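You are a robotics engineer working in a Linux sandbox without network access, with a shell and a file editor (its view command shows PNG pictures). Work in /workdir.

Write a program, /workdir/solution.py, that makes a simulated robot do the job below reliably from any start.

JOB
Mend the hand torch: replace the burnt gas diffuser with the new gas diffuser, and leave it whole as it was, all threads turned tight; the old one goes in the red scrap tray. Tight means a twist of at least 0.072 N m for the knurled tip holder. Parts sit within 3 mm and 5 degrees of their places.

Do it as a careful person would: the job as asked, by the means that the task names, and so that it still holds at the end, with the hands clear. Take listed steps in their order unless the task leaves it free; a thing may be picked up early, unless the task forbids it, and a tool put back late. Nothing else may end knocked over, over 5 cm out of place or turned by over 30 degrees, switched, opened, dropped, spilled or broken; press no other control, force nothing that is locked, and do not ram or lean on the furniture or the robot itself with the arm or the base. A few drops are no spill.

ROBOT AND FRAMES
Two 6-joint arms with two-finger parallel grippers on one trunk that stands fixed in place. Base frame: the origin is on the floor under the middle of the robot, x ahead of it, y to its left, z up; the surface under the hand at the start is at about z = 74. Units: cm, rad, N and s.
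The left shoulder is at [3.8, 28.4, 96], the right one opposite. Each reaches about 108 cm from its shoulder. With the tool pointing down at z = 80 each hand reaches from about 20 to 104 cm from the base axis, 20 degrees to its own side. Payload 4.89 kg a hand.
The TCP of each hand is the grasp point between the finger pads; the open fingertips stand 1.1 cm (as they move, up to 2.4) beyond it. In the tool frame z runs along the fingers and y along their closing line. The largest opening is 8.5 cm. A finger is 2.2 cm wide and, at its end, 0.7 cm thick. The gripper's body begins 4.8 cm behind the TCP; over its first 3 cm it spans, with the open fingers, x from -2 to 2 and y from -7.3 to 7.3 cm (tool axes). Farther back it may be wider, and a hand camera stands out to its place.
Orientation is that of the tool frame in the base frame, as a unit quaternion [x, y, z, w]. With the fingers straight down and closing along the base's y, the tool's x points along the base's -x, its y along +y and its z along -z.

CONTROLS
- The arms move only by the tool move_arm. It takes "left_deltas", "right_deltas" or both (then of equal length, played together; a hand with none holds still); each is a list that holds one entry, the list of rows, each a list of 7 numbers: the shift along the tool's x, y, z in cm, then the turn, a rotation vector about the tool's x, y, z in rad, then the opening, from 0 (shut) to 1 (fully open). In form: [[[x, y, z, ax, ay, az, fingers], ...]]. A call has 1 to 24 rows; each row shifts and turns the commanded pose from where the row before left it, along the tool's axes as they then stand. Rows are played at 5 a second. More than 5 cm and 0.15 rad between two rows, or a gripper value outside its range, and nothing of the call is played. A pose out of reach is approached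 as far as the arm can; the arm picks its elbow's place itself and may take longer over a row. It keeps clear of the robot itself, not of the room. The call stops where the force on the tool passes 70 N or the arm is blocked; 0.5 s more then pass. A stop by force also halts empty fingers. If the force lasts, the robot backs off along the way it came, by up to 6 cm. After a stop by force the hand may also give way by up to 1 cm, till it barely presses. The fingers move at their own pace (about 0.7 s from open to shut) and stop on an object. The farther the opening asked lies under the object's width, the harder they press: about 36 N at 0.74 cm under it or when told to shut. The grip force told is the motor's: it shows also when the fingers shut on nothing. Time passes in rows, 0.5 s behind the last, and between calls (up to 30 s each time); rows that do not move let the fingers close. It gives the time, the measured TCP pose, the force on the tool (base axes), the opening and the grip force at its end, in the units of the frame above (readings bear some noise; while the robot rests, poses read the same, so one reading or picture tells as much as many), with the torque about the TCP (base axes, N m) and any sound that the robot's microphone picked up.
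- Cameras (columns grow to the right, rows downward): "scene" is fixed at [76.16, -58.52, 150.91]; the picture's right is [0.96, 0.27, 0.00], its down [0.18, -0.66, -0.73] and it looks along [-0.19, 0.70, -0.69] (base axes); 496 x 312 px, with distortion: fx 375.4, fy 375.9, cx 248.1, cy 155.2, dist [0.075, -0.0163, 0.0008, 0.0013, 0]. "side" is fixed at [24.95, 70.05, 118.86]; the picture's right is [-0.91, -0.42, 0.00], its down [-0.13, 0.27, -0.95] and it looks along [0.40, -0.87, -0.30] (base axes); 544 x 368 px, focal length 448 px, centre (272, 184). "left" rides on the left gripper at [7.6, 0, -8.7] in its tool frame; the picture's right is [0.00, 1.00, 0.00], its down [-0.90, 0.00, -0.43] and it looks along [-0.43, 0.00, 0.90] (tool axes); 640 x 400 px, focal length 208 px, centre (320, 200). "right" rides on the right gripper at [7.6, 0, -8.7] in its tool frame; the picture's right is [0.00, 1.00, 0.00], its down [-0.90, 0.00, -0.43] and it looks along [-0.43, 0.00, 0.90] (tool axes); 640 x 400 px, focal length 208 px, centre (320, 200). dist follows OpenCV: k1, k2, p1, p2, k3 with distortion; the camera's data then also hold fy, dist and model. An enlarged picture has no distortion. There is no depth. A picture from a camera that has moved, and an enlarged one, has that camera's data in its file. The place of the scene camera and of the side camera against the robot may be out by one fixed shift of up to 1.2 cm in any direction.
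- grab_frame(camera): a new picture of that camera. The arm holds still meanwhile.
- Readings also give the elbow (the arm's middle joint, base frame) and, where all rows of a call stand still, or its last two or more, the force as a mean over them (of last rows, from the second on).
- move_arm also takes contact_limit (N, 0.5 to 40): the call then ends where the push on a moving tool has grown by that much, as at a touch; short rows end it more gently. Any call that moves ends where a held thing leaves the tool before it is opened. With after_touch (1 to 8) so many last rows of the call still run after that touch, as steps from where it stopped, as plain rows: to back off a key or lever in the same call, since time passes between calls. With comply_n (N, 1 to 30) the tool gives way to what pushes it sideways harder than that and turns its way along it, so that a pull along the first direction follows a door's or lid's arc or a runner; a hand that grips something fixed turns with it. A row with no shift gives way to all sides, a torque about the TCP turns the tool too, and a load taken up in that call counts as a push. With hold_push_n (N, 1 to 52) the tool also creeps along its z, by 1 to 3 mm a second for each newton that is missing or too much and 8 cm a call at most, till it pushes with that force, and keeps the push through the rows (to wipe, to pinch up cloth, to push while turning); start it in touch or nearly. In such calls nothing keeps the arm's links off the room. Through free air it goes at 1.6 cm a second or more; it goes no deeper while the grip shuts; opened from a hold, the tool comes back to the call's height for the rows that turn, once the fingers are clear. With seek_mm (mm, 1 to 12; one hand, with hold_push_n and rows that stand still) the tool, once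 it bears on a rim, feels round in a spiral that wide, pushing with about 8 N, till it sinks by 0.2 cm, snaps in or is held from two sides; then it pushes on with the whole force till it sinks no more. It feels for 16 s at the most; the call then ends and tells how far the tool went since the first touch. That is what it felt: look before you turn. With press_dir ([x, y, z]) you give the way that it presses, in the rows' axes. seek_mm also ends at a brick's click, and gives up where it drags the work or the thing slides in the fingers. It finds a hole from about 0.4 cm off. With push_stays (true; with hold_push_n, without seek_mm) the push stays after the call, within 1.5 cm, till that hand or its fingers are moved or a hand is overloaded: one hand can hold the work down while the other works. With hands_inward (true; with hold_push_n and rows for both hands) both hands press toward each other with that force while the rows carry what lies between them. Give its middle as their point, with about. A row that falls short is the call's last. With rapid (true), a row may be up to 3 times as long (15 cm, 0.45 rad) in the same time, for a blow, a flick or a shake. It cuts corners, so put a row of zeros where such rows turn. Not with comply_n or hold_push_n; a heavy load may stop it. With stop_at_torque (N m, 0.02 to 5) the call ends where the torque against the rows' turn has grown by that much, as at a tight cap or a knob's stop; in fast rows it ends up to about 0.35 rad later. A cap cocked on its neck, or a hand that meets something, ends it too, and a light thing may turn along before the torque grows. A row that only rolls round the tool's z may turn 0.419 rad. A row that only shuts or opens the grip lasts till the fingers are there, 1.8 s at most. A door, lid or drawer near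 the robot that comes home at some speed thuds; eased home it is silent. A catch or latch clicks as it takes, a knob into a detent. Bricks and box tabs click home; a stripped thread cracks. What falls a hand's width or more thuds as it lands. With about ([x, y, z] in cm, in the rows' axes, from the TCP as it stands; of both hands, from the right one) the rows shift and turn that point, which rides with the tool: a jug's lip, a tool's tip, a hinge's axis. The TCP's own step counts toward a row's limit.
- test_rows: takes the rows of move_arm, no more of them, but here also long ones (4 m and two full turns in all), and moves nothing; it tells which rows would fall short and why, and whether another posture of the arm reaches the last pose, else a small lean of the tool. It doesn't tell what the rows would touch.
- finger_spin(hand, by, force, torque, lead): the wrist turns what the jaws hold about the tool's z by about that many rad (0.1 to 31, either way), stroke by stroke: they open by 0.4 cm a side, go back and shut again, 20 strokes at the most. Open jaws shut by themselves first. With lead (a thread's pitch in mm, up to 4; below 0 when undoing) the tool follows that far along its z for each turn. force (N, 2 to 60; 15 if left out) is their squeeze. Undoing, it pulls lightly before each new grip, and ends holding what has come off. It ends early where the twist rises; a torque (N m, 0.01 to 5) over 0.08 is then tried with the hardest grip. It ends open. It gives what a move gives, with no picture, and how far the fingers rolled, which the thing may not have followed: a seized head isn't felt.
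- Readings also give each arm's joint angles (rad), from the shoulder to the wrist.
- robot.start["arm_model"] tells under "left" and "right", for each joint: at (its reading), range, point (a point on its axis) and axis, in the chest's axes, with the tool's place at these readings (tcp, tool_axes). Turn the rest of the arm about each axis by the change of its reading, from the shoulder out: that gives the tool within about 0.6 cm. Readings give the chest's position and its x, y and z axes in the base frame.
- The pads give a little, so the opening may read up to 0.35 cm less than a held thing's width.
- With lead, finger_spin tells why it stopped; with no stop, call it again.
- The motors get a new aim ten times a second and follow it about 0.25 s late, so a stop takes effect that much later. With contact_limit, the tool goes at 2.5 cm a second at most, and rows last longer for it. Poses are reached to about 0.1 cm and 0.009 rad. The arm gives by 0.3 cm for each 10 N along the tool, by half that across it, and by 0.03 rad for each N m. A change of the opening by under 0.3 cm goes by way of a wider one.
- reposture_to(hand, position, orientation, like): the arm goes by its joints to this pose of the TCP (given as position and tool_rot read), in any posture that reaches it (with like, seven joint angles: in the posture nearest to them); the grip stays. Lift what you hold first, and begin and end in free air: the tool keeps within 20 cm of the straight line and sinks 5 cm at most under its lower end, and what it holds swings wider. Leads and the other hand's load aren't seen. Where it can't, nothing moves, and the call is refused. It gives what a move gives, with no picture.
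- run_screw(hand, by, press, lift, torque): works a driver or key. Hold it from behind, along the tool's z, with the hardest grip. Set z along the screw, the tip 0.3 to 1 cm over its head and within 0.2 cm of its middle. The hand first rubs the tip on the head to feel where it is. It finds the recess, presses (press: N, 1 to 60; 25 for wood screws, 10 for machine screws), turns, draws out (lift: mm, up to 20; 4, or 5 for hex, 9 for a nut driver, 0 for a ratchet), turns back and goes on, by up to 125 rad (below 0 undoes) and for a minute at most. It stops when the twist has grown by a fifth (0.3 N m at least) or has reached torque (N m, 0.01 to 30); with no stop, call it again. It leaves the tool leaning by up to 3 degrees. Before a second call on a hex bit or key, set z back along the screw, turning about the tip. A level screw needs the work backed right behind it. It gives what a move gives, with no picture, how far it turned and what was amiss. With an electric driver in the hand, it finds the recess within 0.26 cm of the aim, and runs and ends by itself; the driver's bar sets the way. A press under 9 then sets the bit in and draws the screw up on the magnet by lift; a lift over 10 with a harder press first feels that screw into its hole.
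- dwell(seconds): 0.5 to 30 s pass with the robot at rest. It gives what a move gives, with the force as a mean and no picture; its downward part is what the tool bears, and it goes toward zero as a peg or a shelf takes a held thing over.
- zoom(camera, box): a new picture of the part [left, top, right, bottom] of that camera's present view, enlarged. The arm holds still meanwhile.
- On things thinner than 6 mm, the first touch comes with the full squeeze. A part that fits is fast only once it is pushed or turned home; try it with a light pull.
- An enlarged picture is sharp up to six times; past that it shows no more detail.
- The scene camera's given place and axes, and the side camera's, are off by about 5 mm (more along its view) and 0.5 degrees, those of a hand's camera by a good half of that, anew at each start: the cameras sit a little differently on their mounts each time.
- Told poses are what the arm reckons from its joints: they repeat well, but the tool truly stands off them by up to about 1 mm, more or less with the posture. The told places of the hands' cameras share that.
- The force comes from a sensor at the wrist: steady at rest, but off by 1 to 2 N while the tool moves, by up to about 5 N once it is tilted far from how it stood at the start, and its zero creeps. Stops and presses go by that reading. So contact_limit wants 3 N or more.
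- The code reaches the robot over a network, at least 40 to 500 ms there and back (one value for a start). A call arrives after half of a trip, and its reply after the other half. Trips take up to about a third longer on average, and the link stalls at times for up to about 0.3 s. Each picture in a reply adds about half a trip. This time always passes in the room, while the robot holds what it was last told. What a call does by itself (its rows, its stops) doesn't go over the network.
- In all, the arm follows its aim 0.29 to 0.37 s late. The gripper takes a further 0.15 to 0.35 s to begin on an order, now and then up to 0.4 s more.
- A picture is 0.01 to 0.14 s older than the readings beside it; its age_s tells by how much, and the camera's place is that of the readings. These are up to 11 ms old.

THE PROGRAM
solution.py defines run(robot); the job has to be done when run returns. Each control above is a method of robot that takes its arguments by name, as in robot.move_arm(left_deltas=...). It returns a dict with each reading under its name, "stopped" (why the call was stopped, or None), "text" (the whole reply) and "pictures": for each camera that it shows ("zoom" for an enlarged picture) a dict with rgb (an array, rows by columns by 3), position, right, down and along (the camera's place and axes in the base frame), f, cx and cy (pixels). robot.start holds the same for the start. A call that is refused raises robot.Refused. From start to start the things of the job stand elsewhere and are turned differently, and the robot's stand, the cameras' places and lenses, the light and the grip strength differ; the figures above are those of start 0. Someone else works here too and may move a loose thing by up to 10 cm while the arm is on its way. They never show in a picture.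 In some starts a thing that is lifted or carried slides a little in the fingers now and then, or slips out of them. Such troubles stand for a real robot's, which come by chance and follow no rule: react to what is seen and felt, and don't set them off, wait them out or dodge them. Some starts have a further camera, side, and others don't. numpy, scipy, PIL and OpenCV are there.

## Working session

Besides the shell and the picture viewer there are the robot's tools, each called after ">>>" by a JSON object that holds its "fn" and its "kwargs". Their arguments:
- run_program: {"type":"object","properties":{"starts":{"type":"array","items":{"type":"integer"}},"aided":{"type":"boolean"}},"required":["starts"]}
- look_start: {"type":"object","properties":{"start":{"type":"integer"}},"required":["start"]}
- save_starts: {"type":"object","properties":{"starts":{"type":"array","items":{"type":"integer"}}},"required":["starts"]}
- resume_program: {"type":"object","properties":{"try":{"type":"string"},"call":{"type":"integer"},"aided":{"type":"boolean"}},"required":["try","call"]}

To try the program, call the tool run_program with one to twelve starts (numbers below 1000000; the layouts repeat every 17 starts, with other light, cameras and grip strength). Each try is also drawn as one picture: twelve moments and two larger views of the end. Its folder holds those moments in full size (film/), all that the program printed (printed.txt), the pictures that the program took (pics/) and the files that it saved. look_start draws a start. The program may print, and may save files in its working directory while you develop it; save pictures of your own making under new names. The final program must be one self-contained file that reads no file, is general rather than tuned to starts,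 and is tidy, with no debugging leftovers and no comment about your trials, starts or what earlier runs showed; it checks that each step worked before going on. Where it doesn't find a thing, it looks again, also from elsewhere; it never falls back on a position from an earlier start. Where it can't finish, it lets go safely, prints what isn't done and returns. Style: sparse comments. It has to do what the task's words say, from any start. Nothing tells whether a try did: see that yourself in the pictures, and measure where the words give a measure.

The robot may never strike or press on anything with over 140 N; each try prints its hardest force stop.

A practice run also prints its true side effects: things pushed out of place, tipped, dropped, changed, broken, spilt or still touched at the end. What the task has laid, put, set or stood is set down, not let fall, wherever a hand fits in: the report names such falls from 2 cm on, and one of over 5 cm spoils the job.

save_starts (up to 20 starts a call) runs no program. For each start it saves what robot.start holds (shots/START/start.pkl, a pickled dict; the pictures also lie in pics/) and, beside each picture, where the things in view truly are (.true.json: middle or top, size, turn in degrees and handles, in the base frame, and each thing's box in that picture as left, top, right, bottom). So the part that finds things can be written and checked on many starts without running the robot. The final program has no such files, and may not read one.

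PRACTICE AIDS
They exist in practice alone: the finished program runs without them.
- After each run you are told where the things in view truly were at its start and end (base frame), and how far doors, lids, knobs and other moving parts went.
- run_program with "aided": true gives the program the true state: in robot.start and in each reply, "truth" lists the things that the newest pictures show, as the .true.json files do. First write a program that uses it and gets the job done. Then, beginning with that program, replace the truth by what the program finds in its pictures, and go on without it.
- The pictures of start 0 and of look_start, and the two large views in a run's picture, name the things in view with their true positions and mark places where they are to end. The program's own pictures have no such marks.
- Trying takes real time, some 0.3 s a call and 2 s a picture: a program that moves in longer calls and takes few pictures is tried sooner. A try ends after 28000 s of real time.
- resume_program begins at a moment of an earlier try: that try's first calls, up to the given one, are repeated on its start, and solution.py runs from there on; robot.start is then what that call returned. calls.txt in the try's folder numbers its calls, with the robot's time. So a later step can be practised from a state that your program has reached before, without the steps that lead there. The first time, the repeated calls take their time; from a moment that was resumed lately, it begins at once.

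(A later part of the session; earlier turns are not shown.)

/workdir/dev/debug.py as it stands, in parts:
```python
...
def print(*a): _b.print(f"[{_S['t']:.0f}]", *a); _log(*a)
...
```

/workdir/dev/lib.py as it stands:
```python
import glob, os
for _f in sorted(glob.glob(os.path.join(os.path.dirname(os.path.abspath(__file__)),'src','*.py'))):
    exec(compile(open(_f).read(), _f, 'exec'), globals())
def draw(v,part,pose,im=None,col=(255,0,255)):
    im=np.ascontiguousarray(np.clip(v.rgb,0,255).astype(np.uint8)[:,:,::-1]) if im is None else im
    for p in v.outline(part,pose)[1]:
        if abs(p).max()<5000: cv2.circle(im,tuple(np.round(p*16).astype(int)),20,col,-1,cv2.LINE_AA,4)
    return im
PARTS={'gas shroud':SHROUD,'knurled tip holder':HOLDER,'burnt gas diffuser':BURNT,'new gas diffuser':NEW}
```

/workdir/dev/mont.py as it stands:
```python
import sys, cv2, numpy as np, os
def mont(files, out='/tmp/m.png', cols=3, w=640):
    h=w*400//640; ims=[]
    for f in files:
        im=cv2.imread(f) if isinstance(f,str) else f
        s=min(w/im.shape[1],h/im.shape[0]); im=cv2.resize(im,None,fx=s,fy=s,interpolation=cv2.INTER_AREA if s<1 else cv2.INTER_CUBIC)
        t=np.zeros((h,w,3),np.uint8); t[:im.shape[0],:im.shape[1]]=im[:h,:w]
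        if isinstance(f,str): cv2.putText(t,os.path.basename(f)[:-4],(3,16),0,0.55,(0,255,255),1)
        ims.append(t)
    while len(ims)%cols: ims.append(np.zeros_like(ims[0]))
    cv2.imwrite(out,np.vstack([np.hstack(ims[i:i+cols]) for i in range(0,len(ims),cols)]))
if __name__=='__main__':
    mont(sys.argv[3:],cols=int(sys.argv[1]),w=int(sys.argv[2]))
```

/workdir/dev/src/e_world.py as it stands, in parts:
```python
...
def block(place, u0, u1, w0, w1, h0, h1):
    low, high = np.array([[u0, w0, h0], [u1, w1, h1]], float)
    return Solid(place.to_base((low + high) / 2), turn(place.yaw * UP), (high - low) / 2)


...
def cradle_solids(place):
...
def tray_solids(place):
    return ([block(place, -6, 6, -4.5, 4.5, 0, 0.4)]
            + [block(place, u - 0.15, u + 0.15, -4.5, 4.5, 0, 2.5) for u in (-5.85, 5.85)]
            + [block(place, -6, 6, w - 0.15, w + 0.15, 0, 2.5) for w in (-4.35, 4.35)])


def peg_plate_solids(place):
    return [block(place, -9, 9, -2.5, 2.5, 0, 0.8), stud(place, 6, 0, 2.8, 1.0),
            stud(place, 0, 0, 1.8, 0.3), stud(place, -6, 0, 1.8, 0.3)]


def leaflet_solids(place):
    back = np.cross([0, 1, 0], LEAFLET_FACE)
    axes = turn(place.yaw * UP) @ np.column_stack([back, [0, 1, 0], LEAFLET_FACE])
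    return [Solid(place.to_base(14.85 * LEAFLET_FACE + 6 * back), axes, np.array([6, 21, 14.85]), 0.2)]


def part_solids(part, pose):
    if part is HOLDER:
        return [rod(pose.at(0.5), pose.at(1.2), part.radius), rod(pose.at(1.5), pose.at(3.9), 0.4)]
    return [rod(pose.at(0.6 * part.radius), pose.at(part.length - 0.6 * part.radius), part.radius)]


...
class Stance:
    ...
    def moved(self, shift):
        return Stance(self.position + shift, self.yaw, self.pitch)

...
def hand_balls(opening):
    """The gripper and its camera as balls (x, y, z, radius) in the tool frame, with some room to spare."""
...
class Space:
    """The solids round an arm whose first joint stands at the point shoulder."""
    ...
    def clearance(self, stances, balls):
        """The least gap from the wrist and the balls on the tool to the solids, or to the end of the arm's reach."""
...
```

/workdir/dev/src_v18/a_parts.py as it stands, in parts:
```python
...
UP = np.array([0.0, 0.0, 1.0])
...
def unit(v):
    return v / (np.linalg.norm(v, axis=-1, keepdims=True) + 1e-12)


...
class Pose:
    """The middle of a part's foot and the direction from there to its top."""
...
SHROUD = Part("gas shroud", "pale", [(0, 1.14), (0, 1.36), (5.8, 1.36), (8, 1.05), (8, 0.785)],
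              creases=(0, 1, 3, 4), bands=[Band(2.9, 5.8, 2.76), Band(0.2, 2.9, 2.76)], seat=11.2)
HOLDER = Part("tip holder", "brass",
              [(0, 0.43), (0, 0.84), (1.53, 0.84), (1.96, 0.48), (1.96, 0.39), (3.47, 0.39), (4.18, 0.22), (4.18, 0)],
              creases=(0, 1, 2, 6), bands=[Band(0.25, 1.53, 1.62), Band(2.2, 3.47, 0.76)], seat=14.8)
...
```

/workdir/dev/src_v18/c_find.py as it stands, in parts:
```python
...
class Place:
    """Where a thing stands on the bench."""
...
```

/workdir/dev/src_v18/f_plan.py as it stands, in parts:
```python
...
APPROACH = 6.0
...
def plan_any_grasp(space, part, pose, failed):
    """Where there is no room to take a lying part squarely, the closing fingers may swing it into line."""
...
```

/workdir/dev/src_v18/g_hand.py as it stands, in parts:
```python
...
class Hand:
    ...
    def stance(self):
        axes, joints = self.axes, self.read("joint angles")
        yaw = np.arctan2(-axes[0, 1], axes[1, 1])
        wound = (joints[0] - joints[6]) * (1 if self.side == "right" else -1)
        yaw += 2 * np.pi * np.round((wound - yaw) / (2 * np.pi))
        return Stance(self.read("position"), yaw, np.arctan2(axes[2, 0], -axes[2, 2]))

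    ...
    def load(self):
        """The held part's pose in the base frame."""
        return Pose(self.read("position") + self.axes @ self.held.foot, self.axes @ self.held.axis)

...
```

>>> {"fn": "run_program", "kwargs": {"starts": [300,301,302,303,304,305,306,307,308,309,310,311]}}

```text
start 300: the program ran to its end; ended at 656 s after 219 calls; force stops 1, the hardest at 70 N; side effects: pressed on fence with the arm or base; picture: runs/037_start300/film.png
truly, at the start (base frame, cm): new gas diffuser middle [60.0, -15.8, 75.0], turned 90.0 degrees; gas shroud middle [75.5, 0.0, 89.2], turned -90.0 degrees; red scrap tray top [63.7, 12.0, 74.4], turned -90.0 degrees; scrap tray middle [63.7, 12.0, 75.2], turned -90.0 degrees
truly, at the end (base frame, cm): new gas diffuser middle [75.5, 0.1, 87.8], turned 91.0 degrees; knurled tip holder middle [45.1, -16.5, 74.7], turned -21.0 degrees; gas shroud middle [78.1, -14.0, 78.0], turned -90.0 degrees; burnt gas diffuser middle [63.4, 11.8, 75.4], turned -90.0 degrees; red scrap tray top [63.7, 12.0, 74.4], turned -90.0 degrees; scrap tray middle [63.7, 12.0, 75.2], turned -90.0 degrees
[399] Trouble: the tip holder slipped out of the fingers.
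[452] Trouble: the hand met something.
[502] Trouble: the hand met something.
[505] Trouble: there is no bare place for the tip holder.
[514] Trouble: there is no bare place for the tip holder.
[521] Trouble: there is no bare place for the tip holder.
[529] Trouble: there is no bare place for the tip holder.
[536] Trouble: there is no bare place for the tip holder.
[543] Trouble: there is no bare place for the tip holder.
[550] Trouble: there is no bare place for the tip holder.
[556] Trouble: there is no bare place for the tip holder.
[563] Trouble: there is no bare place for the tip holder.
[569] Stopped, as a step failed too often. Not done: screw the tip holder on tight; press the gas shroud on; check the scrap tray.
[569] Trouble: there is no bare place for the tip holder.
[576] Trouble: there is no bare place for the tip holder.
[582] Trouble: there is no bare place for the tip holder.
[588] Trouble: there is no bare place for the tip holder.
[594] Trouble: there is no bare place for the tip holder.
[601] Trouble: there is no bare place for the tip holder.
[607] Trouble: there is no bare place for the tip holder.
[613] Trouble: there is no bare place for the tip holder.
[619] Trouble: there is no bare place for the tip holder.
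[625] Trouble: there is no bare place for the tip holder.
[631] Trouble: there is no bare place for the tip holder.
[637] Trouble: there is no bare place for the tip holder.
[656] The hand could not be drawn clear: there is no free way for the hand.

start 301: the program ran to its end; ended at 588 s after 201 calls; force stops 0; side effects: none; picture: runs/037_start301/film.png
truly, at the start (base frame, cm): new gas diffuser middle [76.9, -7.2, 75.0], turned 116.0 degrees; gas shroud middle [75.5, 0.0, 89.2], turned -90.0 degrees; red scrap tray top [63.7, 12.0, 74.4], turned -90.0 degrees
truly, at the end (base frame, cm): new gas diffuser middle [75.5, -0.1, 87.8], turned 58.0 degrees; gas shroud middle [75.5, 0.0, 89.2], turned -94.0 degrees; burnt gas diffuser middle [63.3, 12.0, 75.4], turned -90.0 degrees; red scrap tray top [63.7, 12.0, 74.4], turned -90.0 degrees
[584] The torch is mended.

start 302: the program ran to its end; ended at 577 s after 197 calls; force stops 0; side effects: none; picture: runs/037_start302/film.png
truly, at the start (base frame, cm): new gas diffuser middle [54.0, -11.5, 75.8], turned 93.0 degrees; gas shroud middle [65.5, -5.0, 89.2], turned -90.0 degrees; red scrap tray top [53.7, 7.0, 74.4], turned -90.0 degrees; scrap tray middle [53.7, 7.0, 75.2], turned -90.0 degrees
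truly, at the end (base frame, cm): new gas diffuser middle [65.5, -5.1, 87.8], turned 139.0 degrees; gas shroud middle [65.5, -5.0, 89.2], turned -91.0 degrees; burnt gas diffuser middle [53.6, 7.0, 75.4], turned -90.0 degrees; red scrap tray top [53.7, 7.0, 74.4], turned -90.0 degrees
[572] The torch is mended.

start 303: the program ran to its end; ended at 623 s after 201 calls; force stops 0; side effects: none; picture: runs/037_start303/film.png
truly, at the start (base frame, cm): new gas diffuser middle [69.8, -6.4, 75.0], turned 33.0 degrees; gas shroud middle [60.5, -5.0, 89.2], turned -90.0 degrees; red scrap tray top [48.7, 7.0, 74.4], turned -90.0 degrees
truly, at the end (base frame, cm): new gas diffuser middle [60.5, -4.9, 87.8], turned 3.0 degrees; gas shroud middle [60.5, -5.0, 89.2], turned -90.0 degrees; burnt gas diffuser middle [48.5, 6.8, 75.4], turned -91.0 degrees; red scrap tray top [48.7, 7.0, 74.4], turned -90.0 degrees
[619] The torch is mended.

start 304: the program ran to its end; ended at 590 s after 217 calls; force stops 0; side effects: none; picture: runs/037_start304/film.png
truly, at the start (base frame, cm): new gas diffuser middle [48.2, -38.1, 75.0], turned 174.0 degrees; gas shroud middle [65.5, -10.0, 89.2], turned -90.0 degrees; red scrap tray top [53.7, 2.0, 74.4], turned -90.0 degrees; scrap tray middle [53.7, 2.0, 75.2], turned -90.0 degrees
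truly, at the end (base frame, cm): new gas diffuser middle [65.5, -10.1, 87.8], turned -108.0 degrees; gas shroud middle [65.5, -10.0, 89.2], turned -90.0 degrees; burnt gas diffuser middle [53.6, 1.9, 75.4], turned -90.0 degrees; red scrap tray top [53.7, 2.0, 74.4], turned -90.0 degrees; scrap tray middle [53.7, 2.0, 75.2], turned -90.0 degrees
[314] Trouble: the new gas diffuser is no longer where it was.
[587] The torch is mended.

start 305: the program ran to its end; ended at 613 s after 203 calls; force stops 0; side effects: none; picture: runs/037_start305/film.png
truly, at the start (base frame, cm): new gas diffuser middle [39.4, -14.0, 75.0], turned -146.0 degrees; gas shroud middle [60.5, 0.0, 89.2], turned -90.0 degrees; red scrap tray top [48.7, 12.0, 74.4], turned -90.0 degrees
truly, at the end (base frame, cm): new gas diffuser middle [60.5, -0.1, 87.8], turned -147.0 degrees; gas shroud middle [60.5, 0.0, 89.2], turned -90.0 degrees; burnt gas diffuser middle [48.6, 12.1, 75.4], turned -90.0 degrees; red scrap tray top [48.7, 12.0, 74.4], turned -90.0 degrees
[608] The torch is mended.

start 306: the program ran to its end; ended at 561 s after 194 calls; force stops 0; side effects: none; picture: runs/037_start306/film.png
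truly, at the start (base frame, cm): new gas diffuser middle [63.3, -9.4, 75.0], turned -172.0 degrees; gas shroud middle [65.5, 0.0, 89.2], turned -90.0 degrees; red scrap tray top [53.7, 12.0, 74.4], turned -90.0 degrees
truly, at the end (base frame, cm): new gas diffuser middle [65.5, 0.0, 87.8], turned 172.0 degrees; gas shroud middle [65.5, 0.0, 89.2], turned -90.0 degrees; burnt gas diffuser middle [53.5, 11.8, 75.4], turned -90.0 degrees; red scrap tray top [53.7, 12.0, 74.4], turned -90.0 degrees
[557] The torch is mended.

start 307: the program ran to its end; ended at 601 s after 194 calls; force stops 0; side effects: none; picture: runs/037_start307/film.png
truly, at the start (base frame, cm): new gas diffuser middle [65.5, -1.0, 75.0], turned 8.0 degrees; gas shroud middle [60.5, -5.0, 89.2], turned -90.0 degrees; red scrap tray top [48.7, 7.0, 74.4], turned -90.0 degrees; scrap tray middle [48.7, 7.0, 75.2], turned -90.0 degrees
truly, at the end (base frame, cm): new gas diffuser middle [60.4, -5.0, 87.8], turned 9.0 degrees; gas shroud middle [60.5, -5.0, 89.2], turned -90.0 degrees; burnt gas diffuser middle [48.6, 7.0, 75.4], turned -90.0 degrees; red scrap tray top [48.7, 7.0, 74.4], turned -90.0 degrees
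[596] The torch is mended.

start 308: the program ran to its end; ended at 568 s after 194 calls; force stops 0; side effects: none; picture: runs/037_start308/film.png
truly, at the start (base frame, cm): new gas diffuser middle [65.0, -10.9, 75.0], turned -100.0 degrees; gas shroud middle [70.5, -5.0, 89.2], turned -90.0 degrees; red scrap tray top [58.7, 7.0, 74.4], turned -90.0 degrees
truly, at the end (base frame, cm): new gas diffuser middle [70.5, -5.0, 87.8], turned -114.0 degrees; gas shroud middle [70.5, -5.0, 89.2], turned -90.0 degrees; burnt gas diffuser middle [58.6, 6.9, 75.4], turned -90.0 degrees; red scrap tray top [58.7, 7.0, 74.4], turned -90.0 degrees
[564] The torch is mended.

start 309: the program ran to its end; ended at 601 s after 210 calls; force stops 0; side effects: none; picture: runs/037_start309/film.png
truly, at the start (base frame, cm): new gas diffuser middle [71.6, -10.8, 74.9], turned -179.0 degrees; gas shroud middle [70.5, -5.0, 89.2], turned -90.0 degrees; red scrap tray top [58.7, 7.0, 74.4], turned -90.0 degrees; scrap tray middle [58.7, 7.0, 75.2], turned -90.0 degrees
truly, at the end (base frame, cm): new gas diffuser middle [70.5, -5.0, 87.8], turned 67.0 degrees; gas shroud middle [70.5, -5.0, 89.2], turned -91.0 degrees; burnt gas diffuser middle [58.5, 6.9, 75.4], turned -90.0 degrees; red scrap tray top [58.7, 7.0, 74.4], turned -90.0 degrees
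[597] The torch is mended.

start 310: the program ran to its end; ended at 588 s after 201 calls; force stops 0; side effects: none; picture: runs/037_start310/film.png
truly, at the start (base frame, cm): new gas diffuser middle [57.5, -6.1, 75.0], turned -170.0 degrees; gas shroud middle [60.5, 0.0, 89.2], turned -90.0 degrees; red scrap tray top [41.5, -12.7, 74.4], turned 91.0 degrees
truly, at the end (base frame, cm): new gas diffuser middle [60.5, 0.0, 87.8], turned -96.0 degrees; gas shroud middle [60.5, 0.0, 89.2], turned -97.0 degrees; burnt gas diffuser middle [41.3, -12.6, 75.4], turned -89.0 degrees; red scrap tray top [41.5, -12.7, 74.4], turned 91.0 degrees; scrap tray middle [41.5, -12.7, 75.2], turned 91.0 degrees
[585] The torch is mended.

start 311: the program ran to its end; ended at 838 s after 324 calls; force stops 0; side effects: none; picture: runs/037_start311/film.png
truly, at the start (base frame, cm): new gas diffuser middle [67.6, -15.2, 75.0], turned -165.0 degrees; gas shroud middle [65.5, -5.0, 89.2], turned -90.0 degrees; red scrap tray top [53.7, 7.0, 74.4], turned -90.0 degrees
truly, at the end (base frame, cm): new gas diffuser middle [65.5, -5.0, 87.8], turned -155.0 degrees; gas shroud middle [65.5, -5.0, 89.2], turned -63.0 degrees; burnt gas diffuser middle [53.5, 7.0, 75.4], turned -91.0 degrees; red scrap tray top [53.7, 7.0, 74.4], turned -90.0 degrees
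[394] Trouble: the tip holder slipped out of the fingers.
[448] Trouble: the tip holder slipped out of the fingers.
[751] Trouble: the gas shroud slipped out of the fingers.
[834] The torch is mended.
```

```bash
cd /workdir/runs/037_start300; grep -n "place\|mount" log.txt | head -12; sed -n '/STEP fit_holder/,$p' log.txt | cut -c1-260 | head -70
```

```text
2:[2 #1]   place cradle [75.4 -0.2 74. ] 89 0.61
3:[2 #1]   place tray [63.75 11.6  74.  ] 270 0.89
4:[2 #1]   place peg plate [65.2  -9.15 74.  ] 89 0.85
5:[2 #1]   place leaflet [90.   -3.25 74.  ] 356 0.71
6:[39 #20] mount 6 [75.49 -0.03 93.18] [-0.2   0.04 -0.08] [ 5.33 -0.26 -0.4 ] 0.007
7:[39 #20]   place cradle [75.15 -0.4  73.98] 90 0.69
8:[39 #20]   place tray [63.6  11.75 73.98] 269 0.91
9:[39 #20]   place peg plate [65.   -9.15 73.98] 90 1.0
10:[39 #20]   place leaflet [89.4  -3.45 73.98] -2 0.8
82:[505 #174] Trouble: there is no bare place for the tip holder.
84:[514 #176] Trouble: there is no bare place for the tip holder.
86:[521 #178] Trouble: there is no bare place for the tip holder.
[373 #120] STEP fit_holder
[378 #122]   identify tip holder [ 76.04 -26.    73.98] 0.75 [ 76.03 -26.08  76.08] [-0.  0.  1.]
[381 #124]  triangulate tip holder 0.76 [ 76.04 -26.1   76.04] [0. 0. 1.] truth 
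[381 #124] located tip holder [ 76.04 -26.1   76.04] [0. 0. 1.]
[392 #129]  grip tip holder True 1.64 31.2 at [ 76.04 -26.07  76.62] 0.0 0.0 held [-0.01  0.    2.67]
[399 #131]      move_arm {} p [75.6  -0.1  99.65] F [-0.6  0.2 -0.4] M [-0.02 -0.11  0.  ] o 0.72 stopped in row 18 (right hand): the held thing left the tool ['heard: thud'] {}
[399 #131] Trouble: the tip holder slipped out of the fingers.
[420 #142]  grip tip holder False 0.84 0.6 at [75.49  0.01 91.32] 0.0 0.0 held 
[425 #146]   look {'cradle': (75.5, -0.0, 90), 'tray': (63.4, 11.8, 270), 'peg plate': (65.0, -9.2, 90), 'leaflet': (89.4, -3.4, -2)}
[425 #147]   identify tip holder [75.   -3.25 74.58] 0.62 [75.66 -2.22 75.45] [0.51 0.86 0.03]
[432 #149]   identify tip holder [75.66 -2.22 74.58] 0.77 [75.65 -2.15 75.47] [0.53 0.85 0.02]
[438 #151]  triangulate tip holder 0.71 [75.64 -2.14 75.51] [0.53 0.85 0.03] truth 
[438 #151] located tip holder [75.64 -2.14 75.51] [0.53 0.85 0.03]
[452 #154]      move_arm {} p [74.87 -3.34 86.82] F [ 1.4 -0.7 -0.3] M [0.1  0.13 0.13] o 2.68 nd): the force on the tool passed its limit at 70 N (the readings are from after the stop) [] {'stops so far': '1, the hardest at 70 N'}
[452 #154] Trouble: the hand met something.
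[462 #158]   identify tip holder [75.64 -2.14 74.58] 0.69 [75.66 -2.14 75.48] [0.52 0.86 0.  ]
[467 #160]  triangulate tip holder 0.74 [75.66 -2.14 75.51] [0.52 0.86 0.  ] truth 
[467 #160] located tip holder [75.66 -2.14 75.51] [0.52 0.86 0.  ]
[484 #166]  grip tip holder True 1.64 31.2 at [74.66 -3.88 77.24] -2.12 0.8 held [-1.3   0.    1.15]
[487 #168]   look {'cradle': (75.5, -0.0, 90), 'tray': (63.4, 11.8, 270), 'peg plate': (65.0, -9.2, 90), 'leaflet': (89.4, -3.4, -2)}
[487 #168]  lower at [54.    4.   73.98] -1.6
[498 #171]  held tip holder 0.7 prior 0.19 truth  seen [53.88  3.73 77.14] shift [-0.98 -0.02  0.62] axis [0.23 0.01 0.97] was [ 0.7  -0.    0.71]
[502 #172]      move_arm {} p [53.96  1.3  78.39] F [ 2.8 -1.7  0. ] M [-0.03  0.14  0.39] o 1.56 stopped in row 5 (right hand): the arm was blocked (forearm on something outside) [] {'the right forearm leant on something, up to 88 N': '', 'hardest press of ba
[502 #172] Trouble: the hand met something.
[505 #174]   look {'cradle': (75.5, -0.0, 90), 'tray': (63.4, 11.8, 270), 'peg plate': (65.0, -9.2, 90), 'leaflet': (89.4, -3.4, -2)}
[505 #174] Trouble: there is no bare place for the tip holder.
[514 #176]   look {'cradle': (75.5, -0.0, 90), 'tray': (63.4, 11.8, 270), 'peg plate': (65.0, -9.2, 90), 'leaflet': (89.4, -3.4, -2)}
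[514 #176] Trouble: there is no bare place for the tip holder.
[521 #178]   look {'cradle': (75.5, -0.0, 90), 'tray': (63.4, 11.8, 270), 'peg plate': (65.0, -9.2, 90), 'leaflet': (89.4, -3.4, -2)}
[521 #178] Trouble: there is no bare place for the tip holder.
[529 #179]      move_arm {'contact_limit': 15} p [ 52.89 -19.79  85.38] F [ 2.8 -1.5  0.2] M [-0.07  0.14  0.41] o 1.56 stopped in row 13 (right hand): the arm was blocked (forearm on something outside) [] {'the right forearm leant on something, up to 75 N': '
[529 #180]   look {'cradle': (75.5, -0.0, 90), 'tray': (63.4, 11.8, 270), 'peg plate': (65.0, -9.2, 90), 'leaflet': (89.4, -3.4, -2)}
[529 #180] Trouble: there is no bare place for the tip holder.
[536 #181]      move_arm {'contact_limit': 15} p [ 52.43 -19.83  85.67] F [ 2.7 -2.3  0. ] M [0.   0.13 0.39] o 1.56 stopped in row 6 (right hand): the arm was blocked (forearm on something outside) [] {'the right forearm leant on something, up to 65 N': '', '
[536 #182]   look {'cradle': (75.5, -0.0, 90), 'tray': (63.4, 11.8, 270), 'peg plate': (65.0, -9.2, 90), 'leaflet': (89.4, -3.4, -2)}
[536 #182] Trouble: there is no bare place for the tip holder.
[543 #183]      move_arm {'contact_limit': 15} p [ 51.92 -19.84  86.06] F [ 2.8 -2.1  0.3] M [-0.06  0.13  0.39] o 1.56 stopped in row 6 (right hand): the arm was blocked (forearm on something outside) [] {'the right forearm leant on something, up to 76 N': ''
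[543 #184]   look {'cradle': (75.5, -0.0, 90), 'tray': (63.4, 11.8, 270), 'peg plate': (65.0, -9.2, 90), 'leaflet': (89.4, -3.4, -2)}
[543 #184] Trouble: there is no bare place for the tip holder.
[550 #185]      move_arm {'contact_limit': 15} p [ 51.4 -19.8  86.3] F [ 3.1 -1.8  0.6] M [-0.1   0.13  0.43] o 1.56 stopped in row 6 (right hand): the arm was blocked (forearm on something outside) [] {'the right forearm leant on something, up to 71 N': '', '
[550 #186]   look {'cradle': (75.5, -0.0, 90), 'tray': (63.4, 11.8, 270), 'peg plate': (65.0, -9.2, 90), 'leaflet': (89.4, -3.4, -2)}
[550 #186] Trouble: there is no bare place for the tip holder.
[556 #187]      move_arm {'contact_limit': 15} p [ 50.92 -19.78  86.54] F [ 3.1 -1.6  0.2] M [-0.06  0.13  0.43] o 1.56 stopped in row 6 (right hand): the arm was blocked (forearm on something outside) [] {'the right forearm leant on something, up to 74 N': ''
[556 #188]   look {'cradle': (75.5, -0.0, 90), 'tray': (63.4, 11.8, 270), 'peg plate': (65.0, -9.2, 90), 'leaflet': (89.4, -3.4, -2)}
[556 #188] Trouble: there is no bare place for the tip holder.
[563 #189]      move_arm {'contact_limit': 15} p [ 50.45 -19.76  86.9 ] F [ 2.6 -1.9  0. ] M [-0.03  0.11  0.37] o 1.56 stopped in row 6 (right hand): the arm was blocked (forearm on something outside) [] {'the right forearm leant on something, up to 73 N': ''
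[563 #190]   look {'cradle': (75.5, -0.0, 90), 'tray': (63.4, 11.8, 270), 'peg plate': (65.0, -9.2, 90), 'leaflet': (89.4, -3.4, -2)}
[563 #190] Trouble: there is no bare place for the tip holder.
[569 #191]      move_arm {'contact_limit': 15} p [ 49.95 -19.71  87.18] F [ 2.6 -1.7  0.2] M [-0.06  0.11  0.38] o 1.56 stopped in row 6 (right hand): the arm was blocked (forearm on something outside) [] {'the right forearm leant on something, up to 100 N': '
[569 #191] Stopped, as a step failed too often. Not done: screw the tip holder on tight; press the gas shroud on; check the scrap tray.
[569 #191] STEP <lambda>
[569 #192]   look {'cradle': (75.5, -0.0, 90), 'tray': (63.4, 11.8, 270), 'peg plate': (65.0, -9.2, 90), 'leaflet': (89.4, -3.4, -2)}
[569 #192] Trouble: there is no bare place for the tip holder.
[576 #193]      move_arm {'contact_limit': 15} p [ 49.4  -19.66  87.4 ] F [ 2.6 -1.8 -0.2] M [0.01 0.12 0.36] o 1.56 stopped in row 6 (right hand): the arm was blocked (forearm on something outside) [] {'the right forearm leant on something, up to 99 N': '', '
[576 #194]   look {'cradle': (75.5, -0.0, 90), 'tray': (63.4, 11.8, 270), 'peg plate': (65.0, -9.2, 90), 'leaflet': (89.4, -3.4, -2)}
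[576 #194] Trouble: there is no bare place for the tip holder.
[582 #195]      move_arm {'contact_limit': 15} p [ 49.01 -19.56  87.72] F [ 3.1 -2.3 -0.1] M [0.02 0.14 0.43] o 1.56 stopped in row 6 (right hand): the arm was blocked (forearm on something outside) [] {'the right forearm leant on something, up to 74 N': '', '
[582 #196]   look {'cradle': (75.5, -0.0, 90), 'tray': (63.4, 11.8, 270), 'peg plate': (65.0, -9.2, 90), 'leaflet': (89.4, -3.4, -2)}
[582 #196] Trouble: there is no bare place for the tip holder.
[588 #197]      move_arm {'contact_limit': 15} p [ 48.6  -19.56  88.03] F [ 3.2 -1.8  0.3] M [-0.08  0.13  0.44] o 1.56 stopped in row 6 (right hand): the arm was blocked (forearm on something outside) [] {'the right forearm leant on something, up to 73 N': ''
[588 #198]   look {'cradle': (75.5, -0.0, 90), 'tray': (63.4, 11.8, 270), 'peg plate': (65.0, -9.2, 90), 'leaflet': (89.4, -3.4, -2)}
[588 #198] Trouble: there is no bare place for the tip holder.
[594 #199]      move_arm {'contact_limit': 15} p [ 48.24 -19.52  88.25] F [ 2.2 -1.8  1. ] M [-0.16  0.08  0.3 ] o 1.56 stopped in row 6 (right hand): the arm was blocked (forearm on something outside) [] {'the right forearm leant on something, up to 72 N': ''
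[594 #200]   look {'cradle': (75.5, -0.0, 90), 'tray': (63.4, 11.8, 270), 'peg plate': (65.0, -9.2, 90), 'leaflet': (89.4, -3.4, -2)}
[594 #200] Trouble: there is no bare place for the tip holder.
[601 #201]      move_arm {'contact_limit': 15} p [ 47.85 -19.5   88.54] F [ 2.9 -2.3  0.3] M [-0.04  0.12  0.4 ] o 1.56 stopped in row 6 (right hand): the arm was blocked (forearm on something outside) [] {'the right forearm leant on something, up to 72 N': ''
[601 #202]   look {'cradle': (75.5, -0.0, 90), 'tray': (63.4, 11.8, 270), 'peg plate': (65.0, -9.2, 90), 'leaflet': (89.4, -3.4, -2)}
[601 #202] Trouble: there is no bare place for the tip holder.
[607 #203]      move_arm {'contact_limit': 15} p [ 47.45 -19.44  88.82] F [ 2.  -2.7 -0.6] M [0.07 0.11 0.27] o 1.56 stopped in row 6 (right hand): the arm was blocked (forearm on something outside) [] {'the right forearm leant on something, up to 73 N': '', '
[607 #204]   look {'cradle': (75.5, -0.0, 90), 'tray': (63.4, 11.8, 270), 'peg plate': (65.0, -9.2, 90), 'leaflet': (89.4, -3.4, -2)}
```

View /workdir/runs/037_start300/film.png

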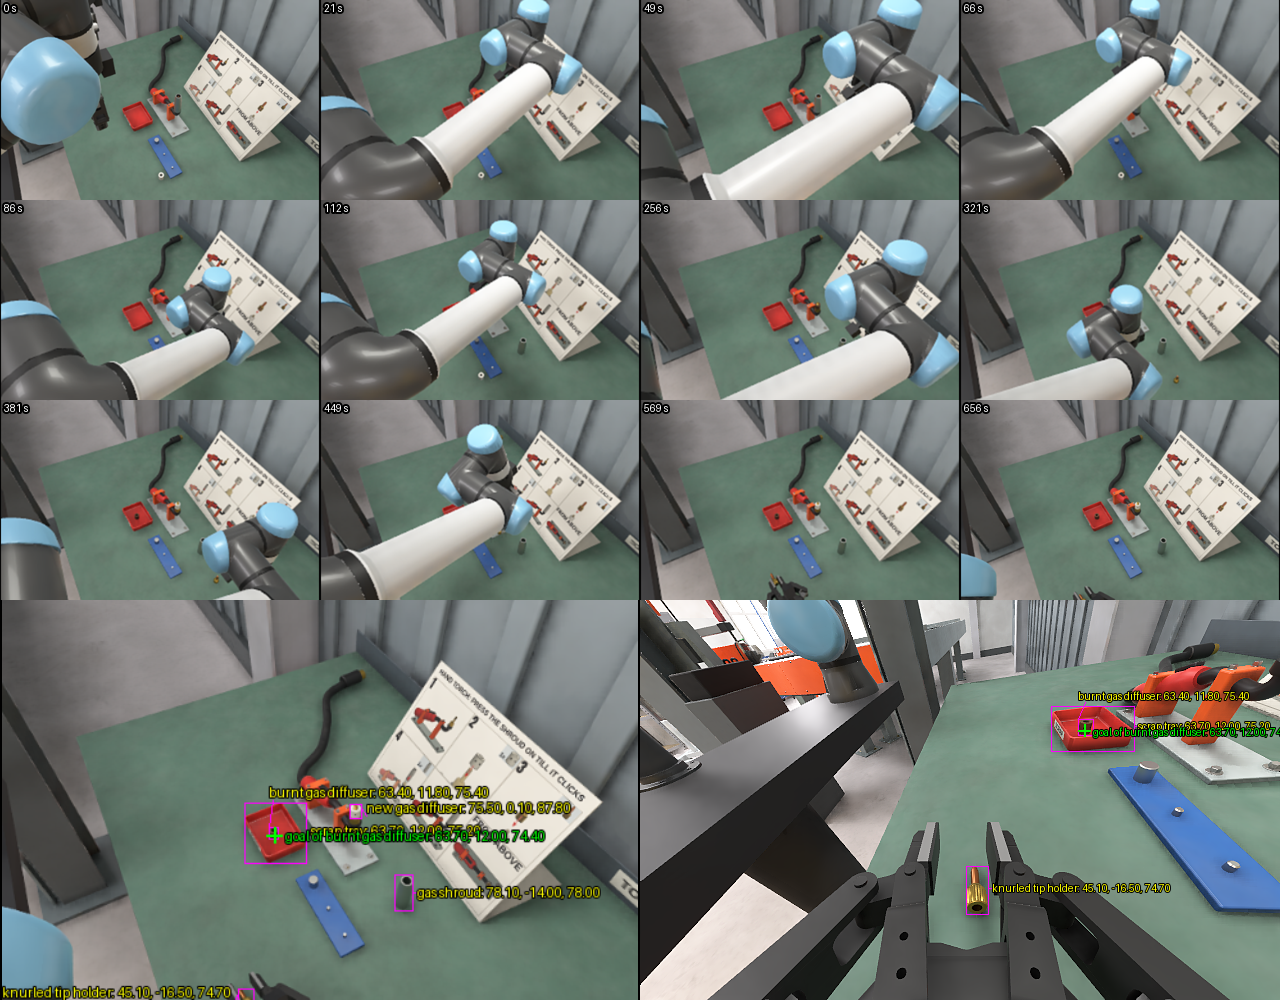

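```bash
cd /workdir/dev; R=../runs/037_start300; ls $R/pics | grep png | tr '\n' ' '; sed -n 146,173p $R/calls.txt | tr '\n' ';'; python3 mont.py 3 640 $R/d149_id.jpg $R/d151_tri.jpg $R/d158_id.jpg $R/d160_tri.jpg $R/d171_held.jpg; grep -n "forearm" $R/log.txt | head -1; grep "located\|release" $R/log.txt | head
```

```text
000_left.png 000_right.png 000_scene.png 000_side.png 004_right.png 006_right.png 009_right.png 011_zoom.png 014_zoom.png 016_zoom.png 019_zoom.png 023_zoom.png 026_zoom.png 029_right.png 030_zoom.png 033_zoom.png 035_zoom.png 050_right.png 053_zoom.png 078_right.png 082_zoom.png 100_right.png 102_zoom.png 109_right.png 111_zoom.png 113_zoom.png 115_zoom.png 118_zoom.png 124_zoom.png 131_zoom.png 137_zoom.png 144_zoom.png 146_zoom.png 148_zoom.png 151_zoom.png 154_zoom.png 175_right.png 176_zoom.png 178_zoom.png 180_zoom.png 188_zoom.png 190_zoom.png 195_zoom.png 199_right.png 202_zoom.png 206_right.png 208_right.png 210_right.png 212_right.png 215_right.png 217_right.png 219_right.png 221_right.png 223_right.png 226_right.png 228_right.png 230_right.png 232_right.png 234_right.png 237_right.png 239_right.png 241_right.png 243_right.png 245_right.png 247_right.png 250_right.png 146 425.7 s grab_frame;147 427.9 s zoom;148 431.6 s move_arm;149 431.9 s zoom;150 437.7 s move_arm;151 438.1 s zoom;152 442.8 s move_arm;153 449.1 s move_arm;154 452.4 s move_arm;155 454.0 s move_arm;156 457.5 s move_arm;157 461.6 s move_arm;158 461.9 s zoom;159 466.7 s move_arm;160 467.0 s zoom;161 471.3 s move_arm;162 477.4 s move_arm;163 478.8 s move_arm;164 479.1 s zoom;165 482.9 s move_arm;166 484.5 s move_arm;167 486.6 s move_arm;168 486.9 s grab_frame;169 495.9 s move_arm;170 497.7 s move_arm;171 498.0 s zoom;172 501.9 s move_arm;173 505.2 s move_arm;79:[502 #172]      move_arm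 {} p [53.96  1.3  78.39] F [ 2.8 -1.7  0. ] M [-0.03  0.14  0.39] o 1.56 stopped in row 5 (right hand): the arm was blocked (forearm on something outside) [] {'the right forearm leant on something, up to 88 N': '', 'hardest press of base, trunk or arm so far': '71 N', 'stops so far': '2, the hardest at 70 N'}
[58 #27] located new gas diffuser [ 59.96 -15.91  74.91] [0. 0. 1.]
[93 #42]  release ('gas shroud', array([ 78.14, -13.99,  73.97]), array([-0.01,  0.  ,  1.  ])) F [ 0.2 -0.3  0. ]
[264 #64]  release ('tip holder', array([ 76.05, -26.03,  74.01]), array([-0.  ,  0.01,  1.  ])) F [0.6 0.1 0.1]
[302 #82]  release ('burnt gas diffuser', array([63.37, 11.82, 74.39]), array([ 0.  , -0.01,  1.  ])) F [-0.3  0.4  1.1]
[314 #90] located burnt gas diffuser [63.33 11.74 75.34] [0. 0. 1.]
[321 #94] located new gas diffuser [ 59.94 -15.91  74.94] [0. 0. 1.]
[362 #113]  release ('new gas diffuser', array([75.53,  0.09, 86.72]), array([-0., -0.,  1.])) F [ 0.  -0.6  0. ]
[381 #124] located tip holder [ 76.04 -26.1   76.04] [0. 0. 1.]
[438 #151] located tip holder [75.64 -2.14 75.51] [0.53 0.85 0.03]
[467 #160] located tip holder [75.66 -2.14 75.51] [0.52 0.86 0.  ]
```

View /tmp/m.png

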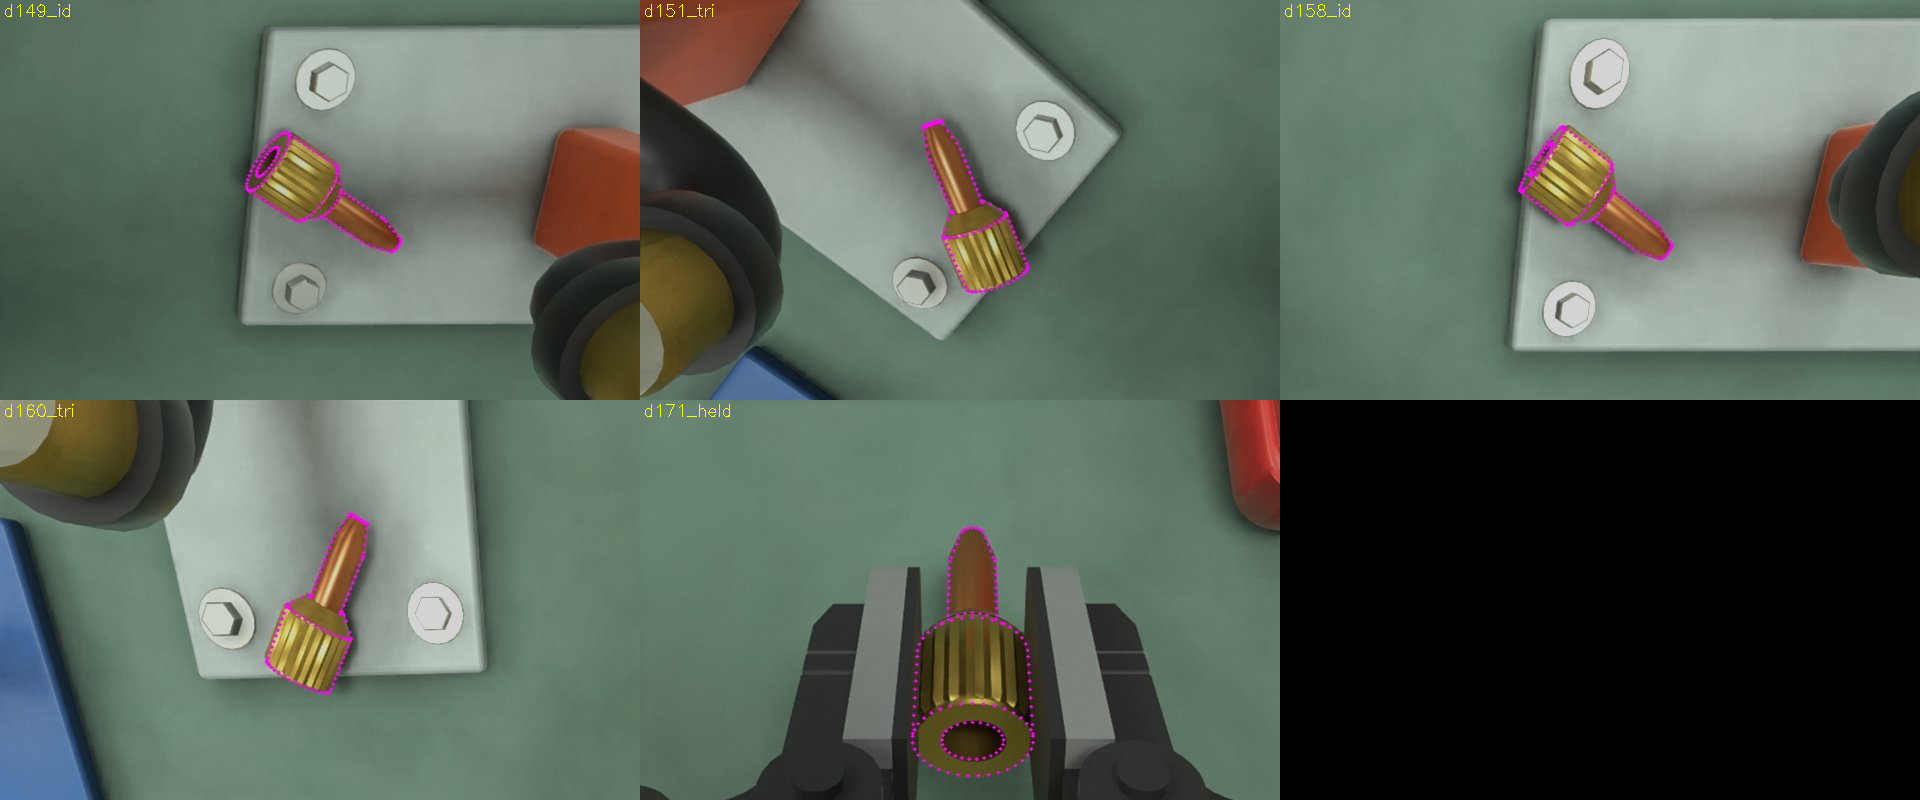

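```bash
cd /workdir/dev; cat > t_300.py <<'EOF'
from lib import *
import pickle,json
np.set_printoptions(precision=2,suppress=True)
sh=np.array([6,-42,96.])
P=lambda x,y,d: Place(np.array([x,y,73.98]),np.radians(d))
top=P(0,0,0)
named=dict(top=[block(top,0,200,-200,200,-10,0)],fence=[block(top,0,200,-200,-55,0,200)],cradle=cradle_solids(P(75.49,-.03,90)),tray=tray_solids(P(63.4,11.8,270)),peg=peg_plate_solids(P(65,-9.15,90)),leaf=leaflet_solids(P(89.4,-3.45,-2)),
 shroud=part_solids(SHROUD,Pose(np.array([78.14,-13.99,74]),UP)))
sp=Space(sum(named.values(),[]),sh)
def stance_of(name):
    j=json.load(open(f'/workdir/runs/037_start300/pics/{name}.json'))
    return j
print(stance_of('180_zoom')); print(stance_of('190_zoom'))
for ax,m in (([0.53,0.85,0.03],[75.64,-2.14,75.51]),([.52,.86,0],[75.66,-2.14,75.51])):
    ax=unit(np.array(ax)); pose=Pose(np.array(m)-HOLDER.length/2*ax,ax)
    g=plan_any_grasp(sp,HOLDER,pose,[]); print(g)
    goal=g.stance.moved(APPROACH*g.retreat); balls=hand_balls(g.opening)
    print('goal',goal,{k:round(Space(v,sh).clearance([goal],balls),2) for k,v in named.items()})
EOF
python3 t_300.py
```

```text
{'position': [84.85, -3.16, 97.26], 'right': [0.6798, -0.7333, 0.0003], 'down': [-0.662, -0.6136, 0.4306], 'along': [-0.3156, -0.293, -0.9026], 'f': 877.3, 'cx': 593.7, 'cy': 353.7, 'age_s': 0.025}
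{'position': [82.6, -2.71, 97.26], 'right': [0.9997, -0.0232, -0.0004], 'down': [-0.0208, -0.9009, 0.4335], 'along': [-0.0103, -0.4333, -0.9012], 'f': 757.6, 'cx': 589.1, 'cy': 578.2, 'age_s': 0.023}
Grasp(pose=Pose(foot=array([74.53, -3.91, 75.45]), axis=array([0.53, 0.85, 0.03])), stance=Stance(position=array([74.88, -3.36, 77.38]), yaw=np.float64(1.013255212114548), pitch=-0.5), width=1.62, opening=2.3200000000000003, retreat=array([0., 0., 1.]), up=array([-0.45,  0.  , -0.89]), stands=False, score=np.float64(2.4398185824851146))
goal Stance(position=array([74.88, -3.36, 83.38]), yaw=np.float64(1.013255212114548), pitch=-0.5) {'top': 6.94, 'fence': 19.33, 'cradle': 0.49, 'tray': 10.47, 'peg': 8.32, 'leaf': 14.0, 'shroud': 5.7}
Grasp(pose=Pose(foot=array([74.58, -3.93, 75.51]), axis=array([0.52, 0.86, 0.  ])), stance=Stance(position=array([74.88, -3.43, 77.38]), yaw=np.float64(1.0269638704927742), pitch=-0.5), width=1.62, opening=2.3200000000000003, retreat=array([0., 0., 1.]), up=array([-0.48,  0.  , -0.88]), stands=False, score=np.float64(2.4765597845266965))
goal Stance(position=array([74.88, -3.43, 83.38]), yaw=np.float64(1.0269638704927742), pitch=-0.5) {'top': 6.94, 'fence': 19.19, 'cradle': 0.55, 'tray': 10.52, 'peg': 8.32, 'leaf': 13.97, 'shroud': 5.68}
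```

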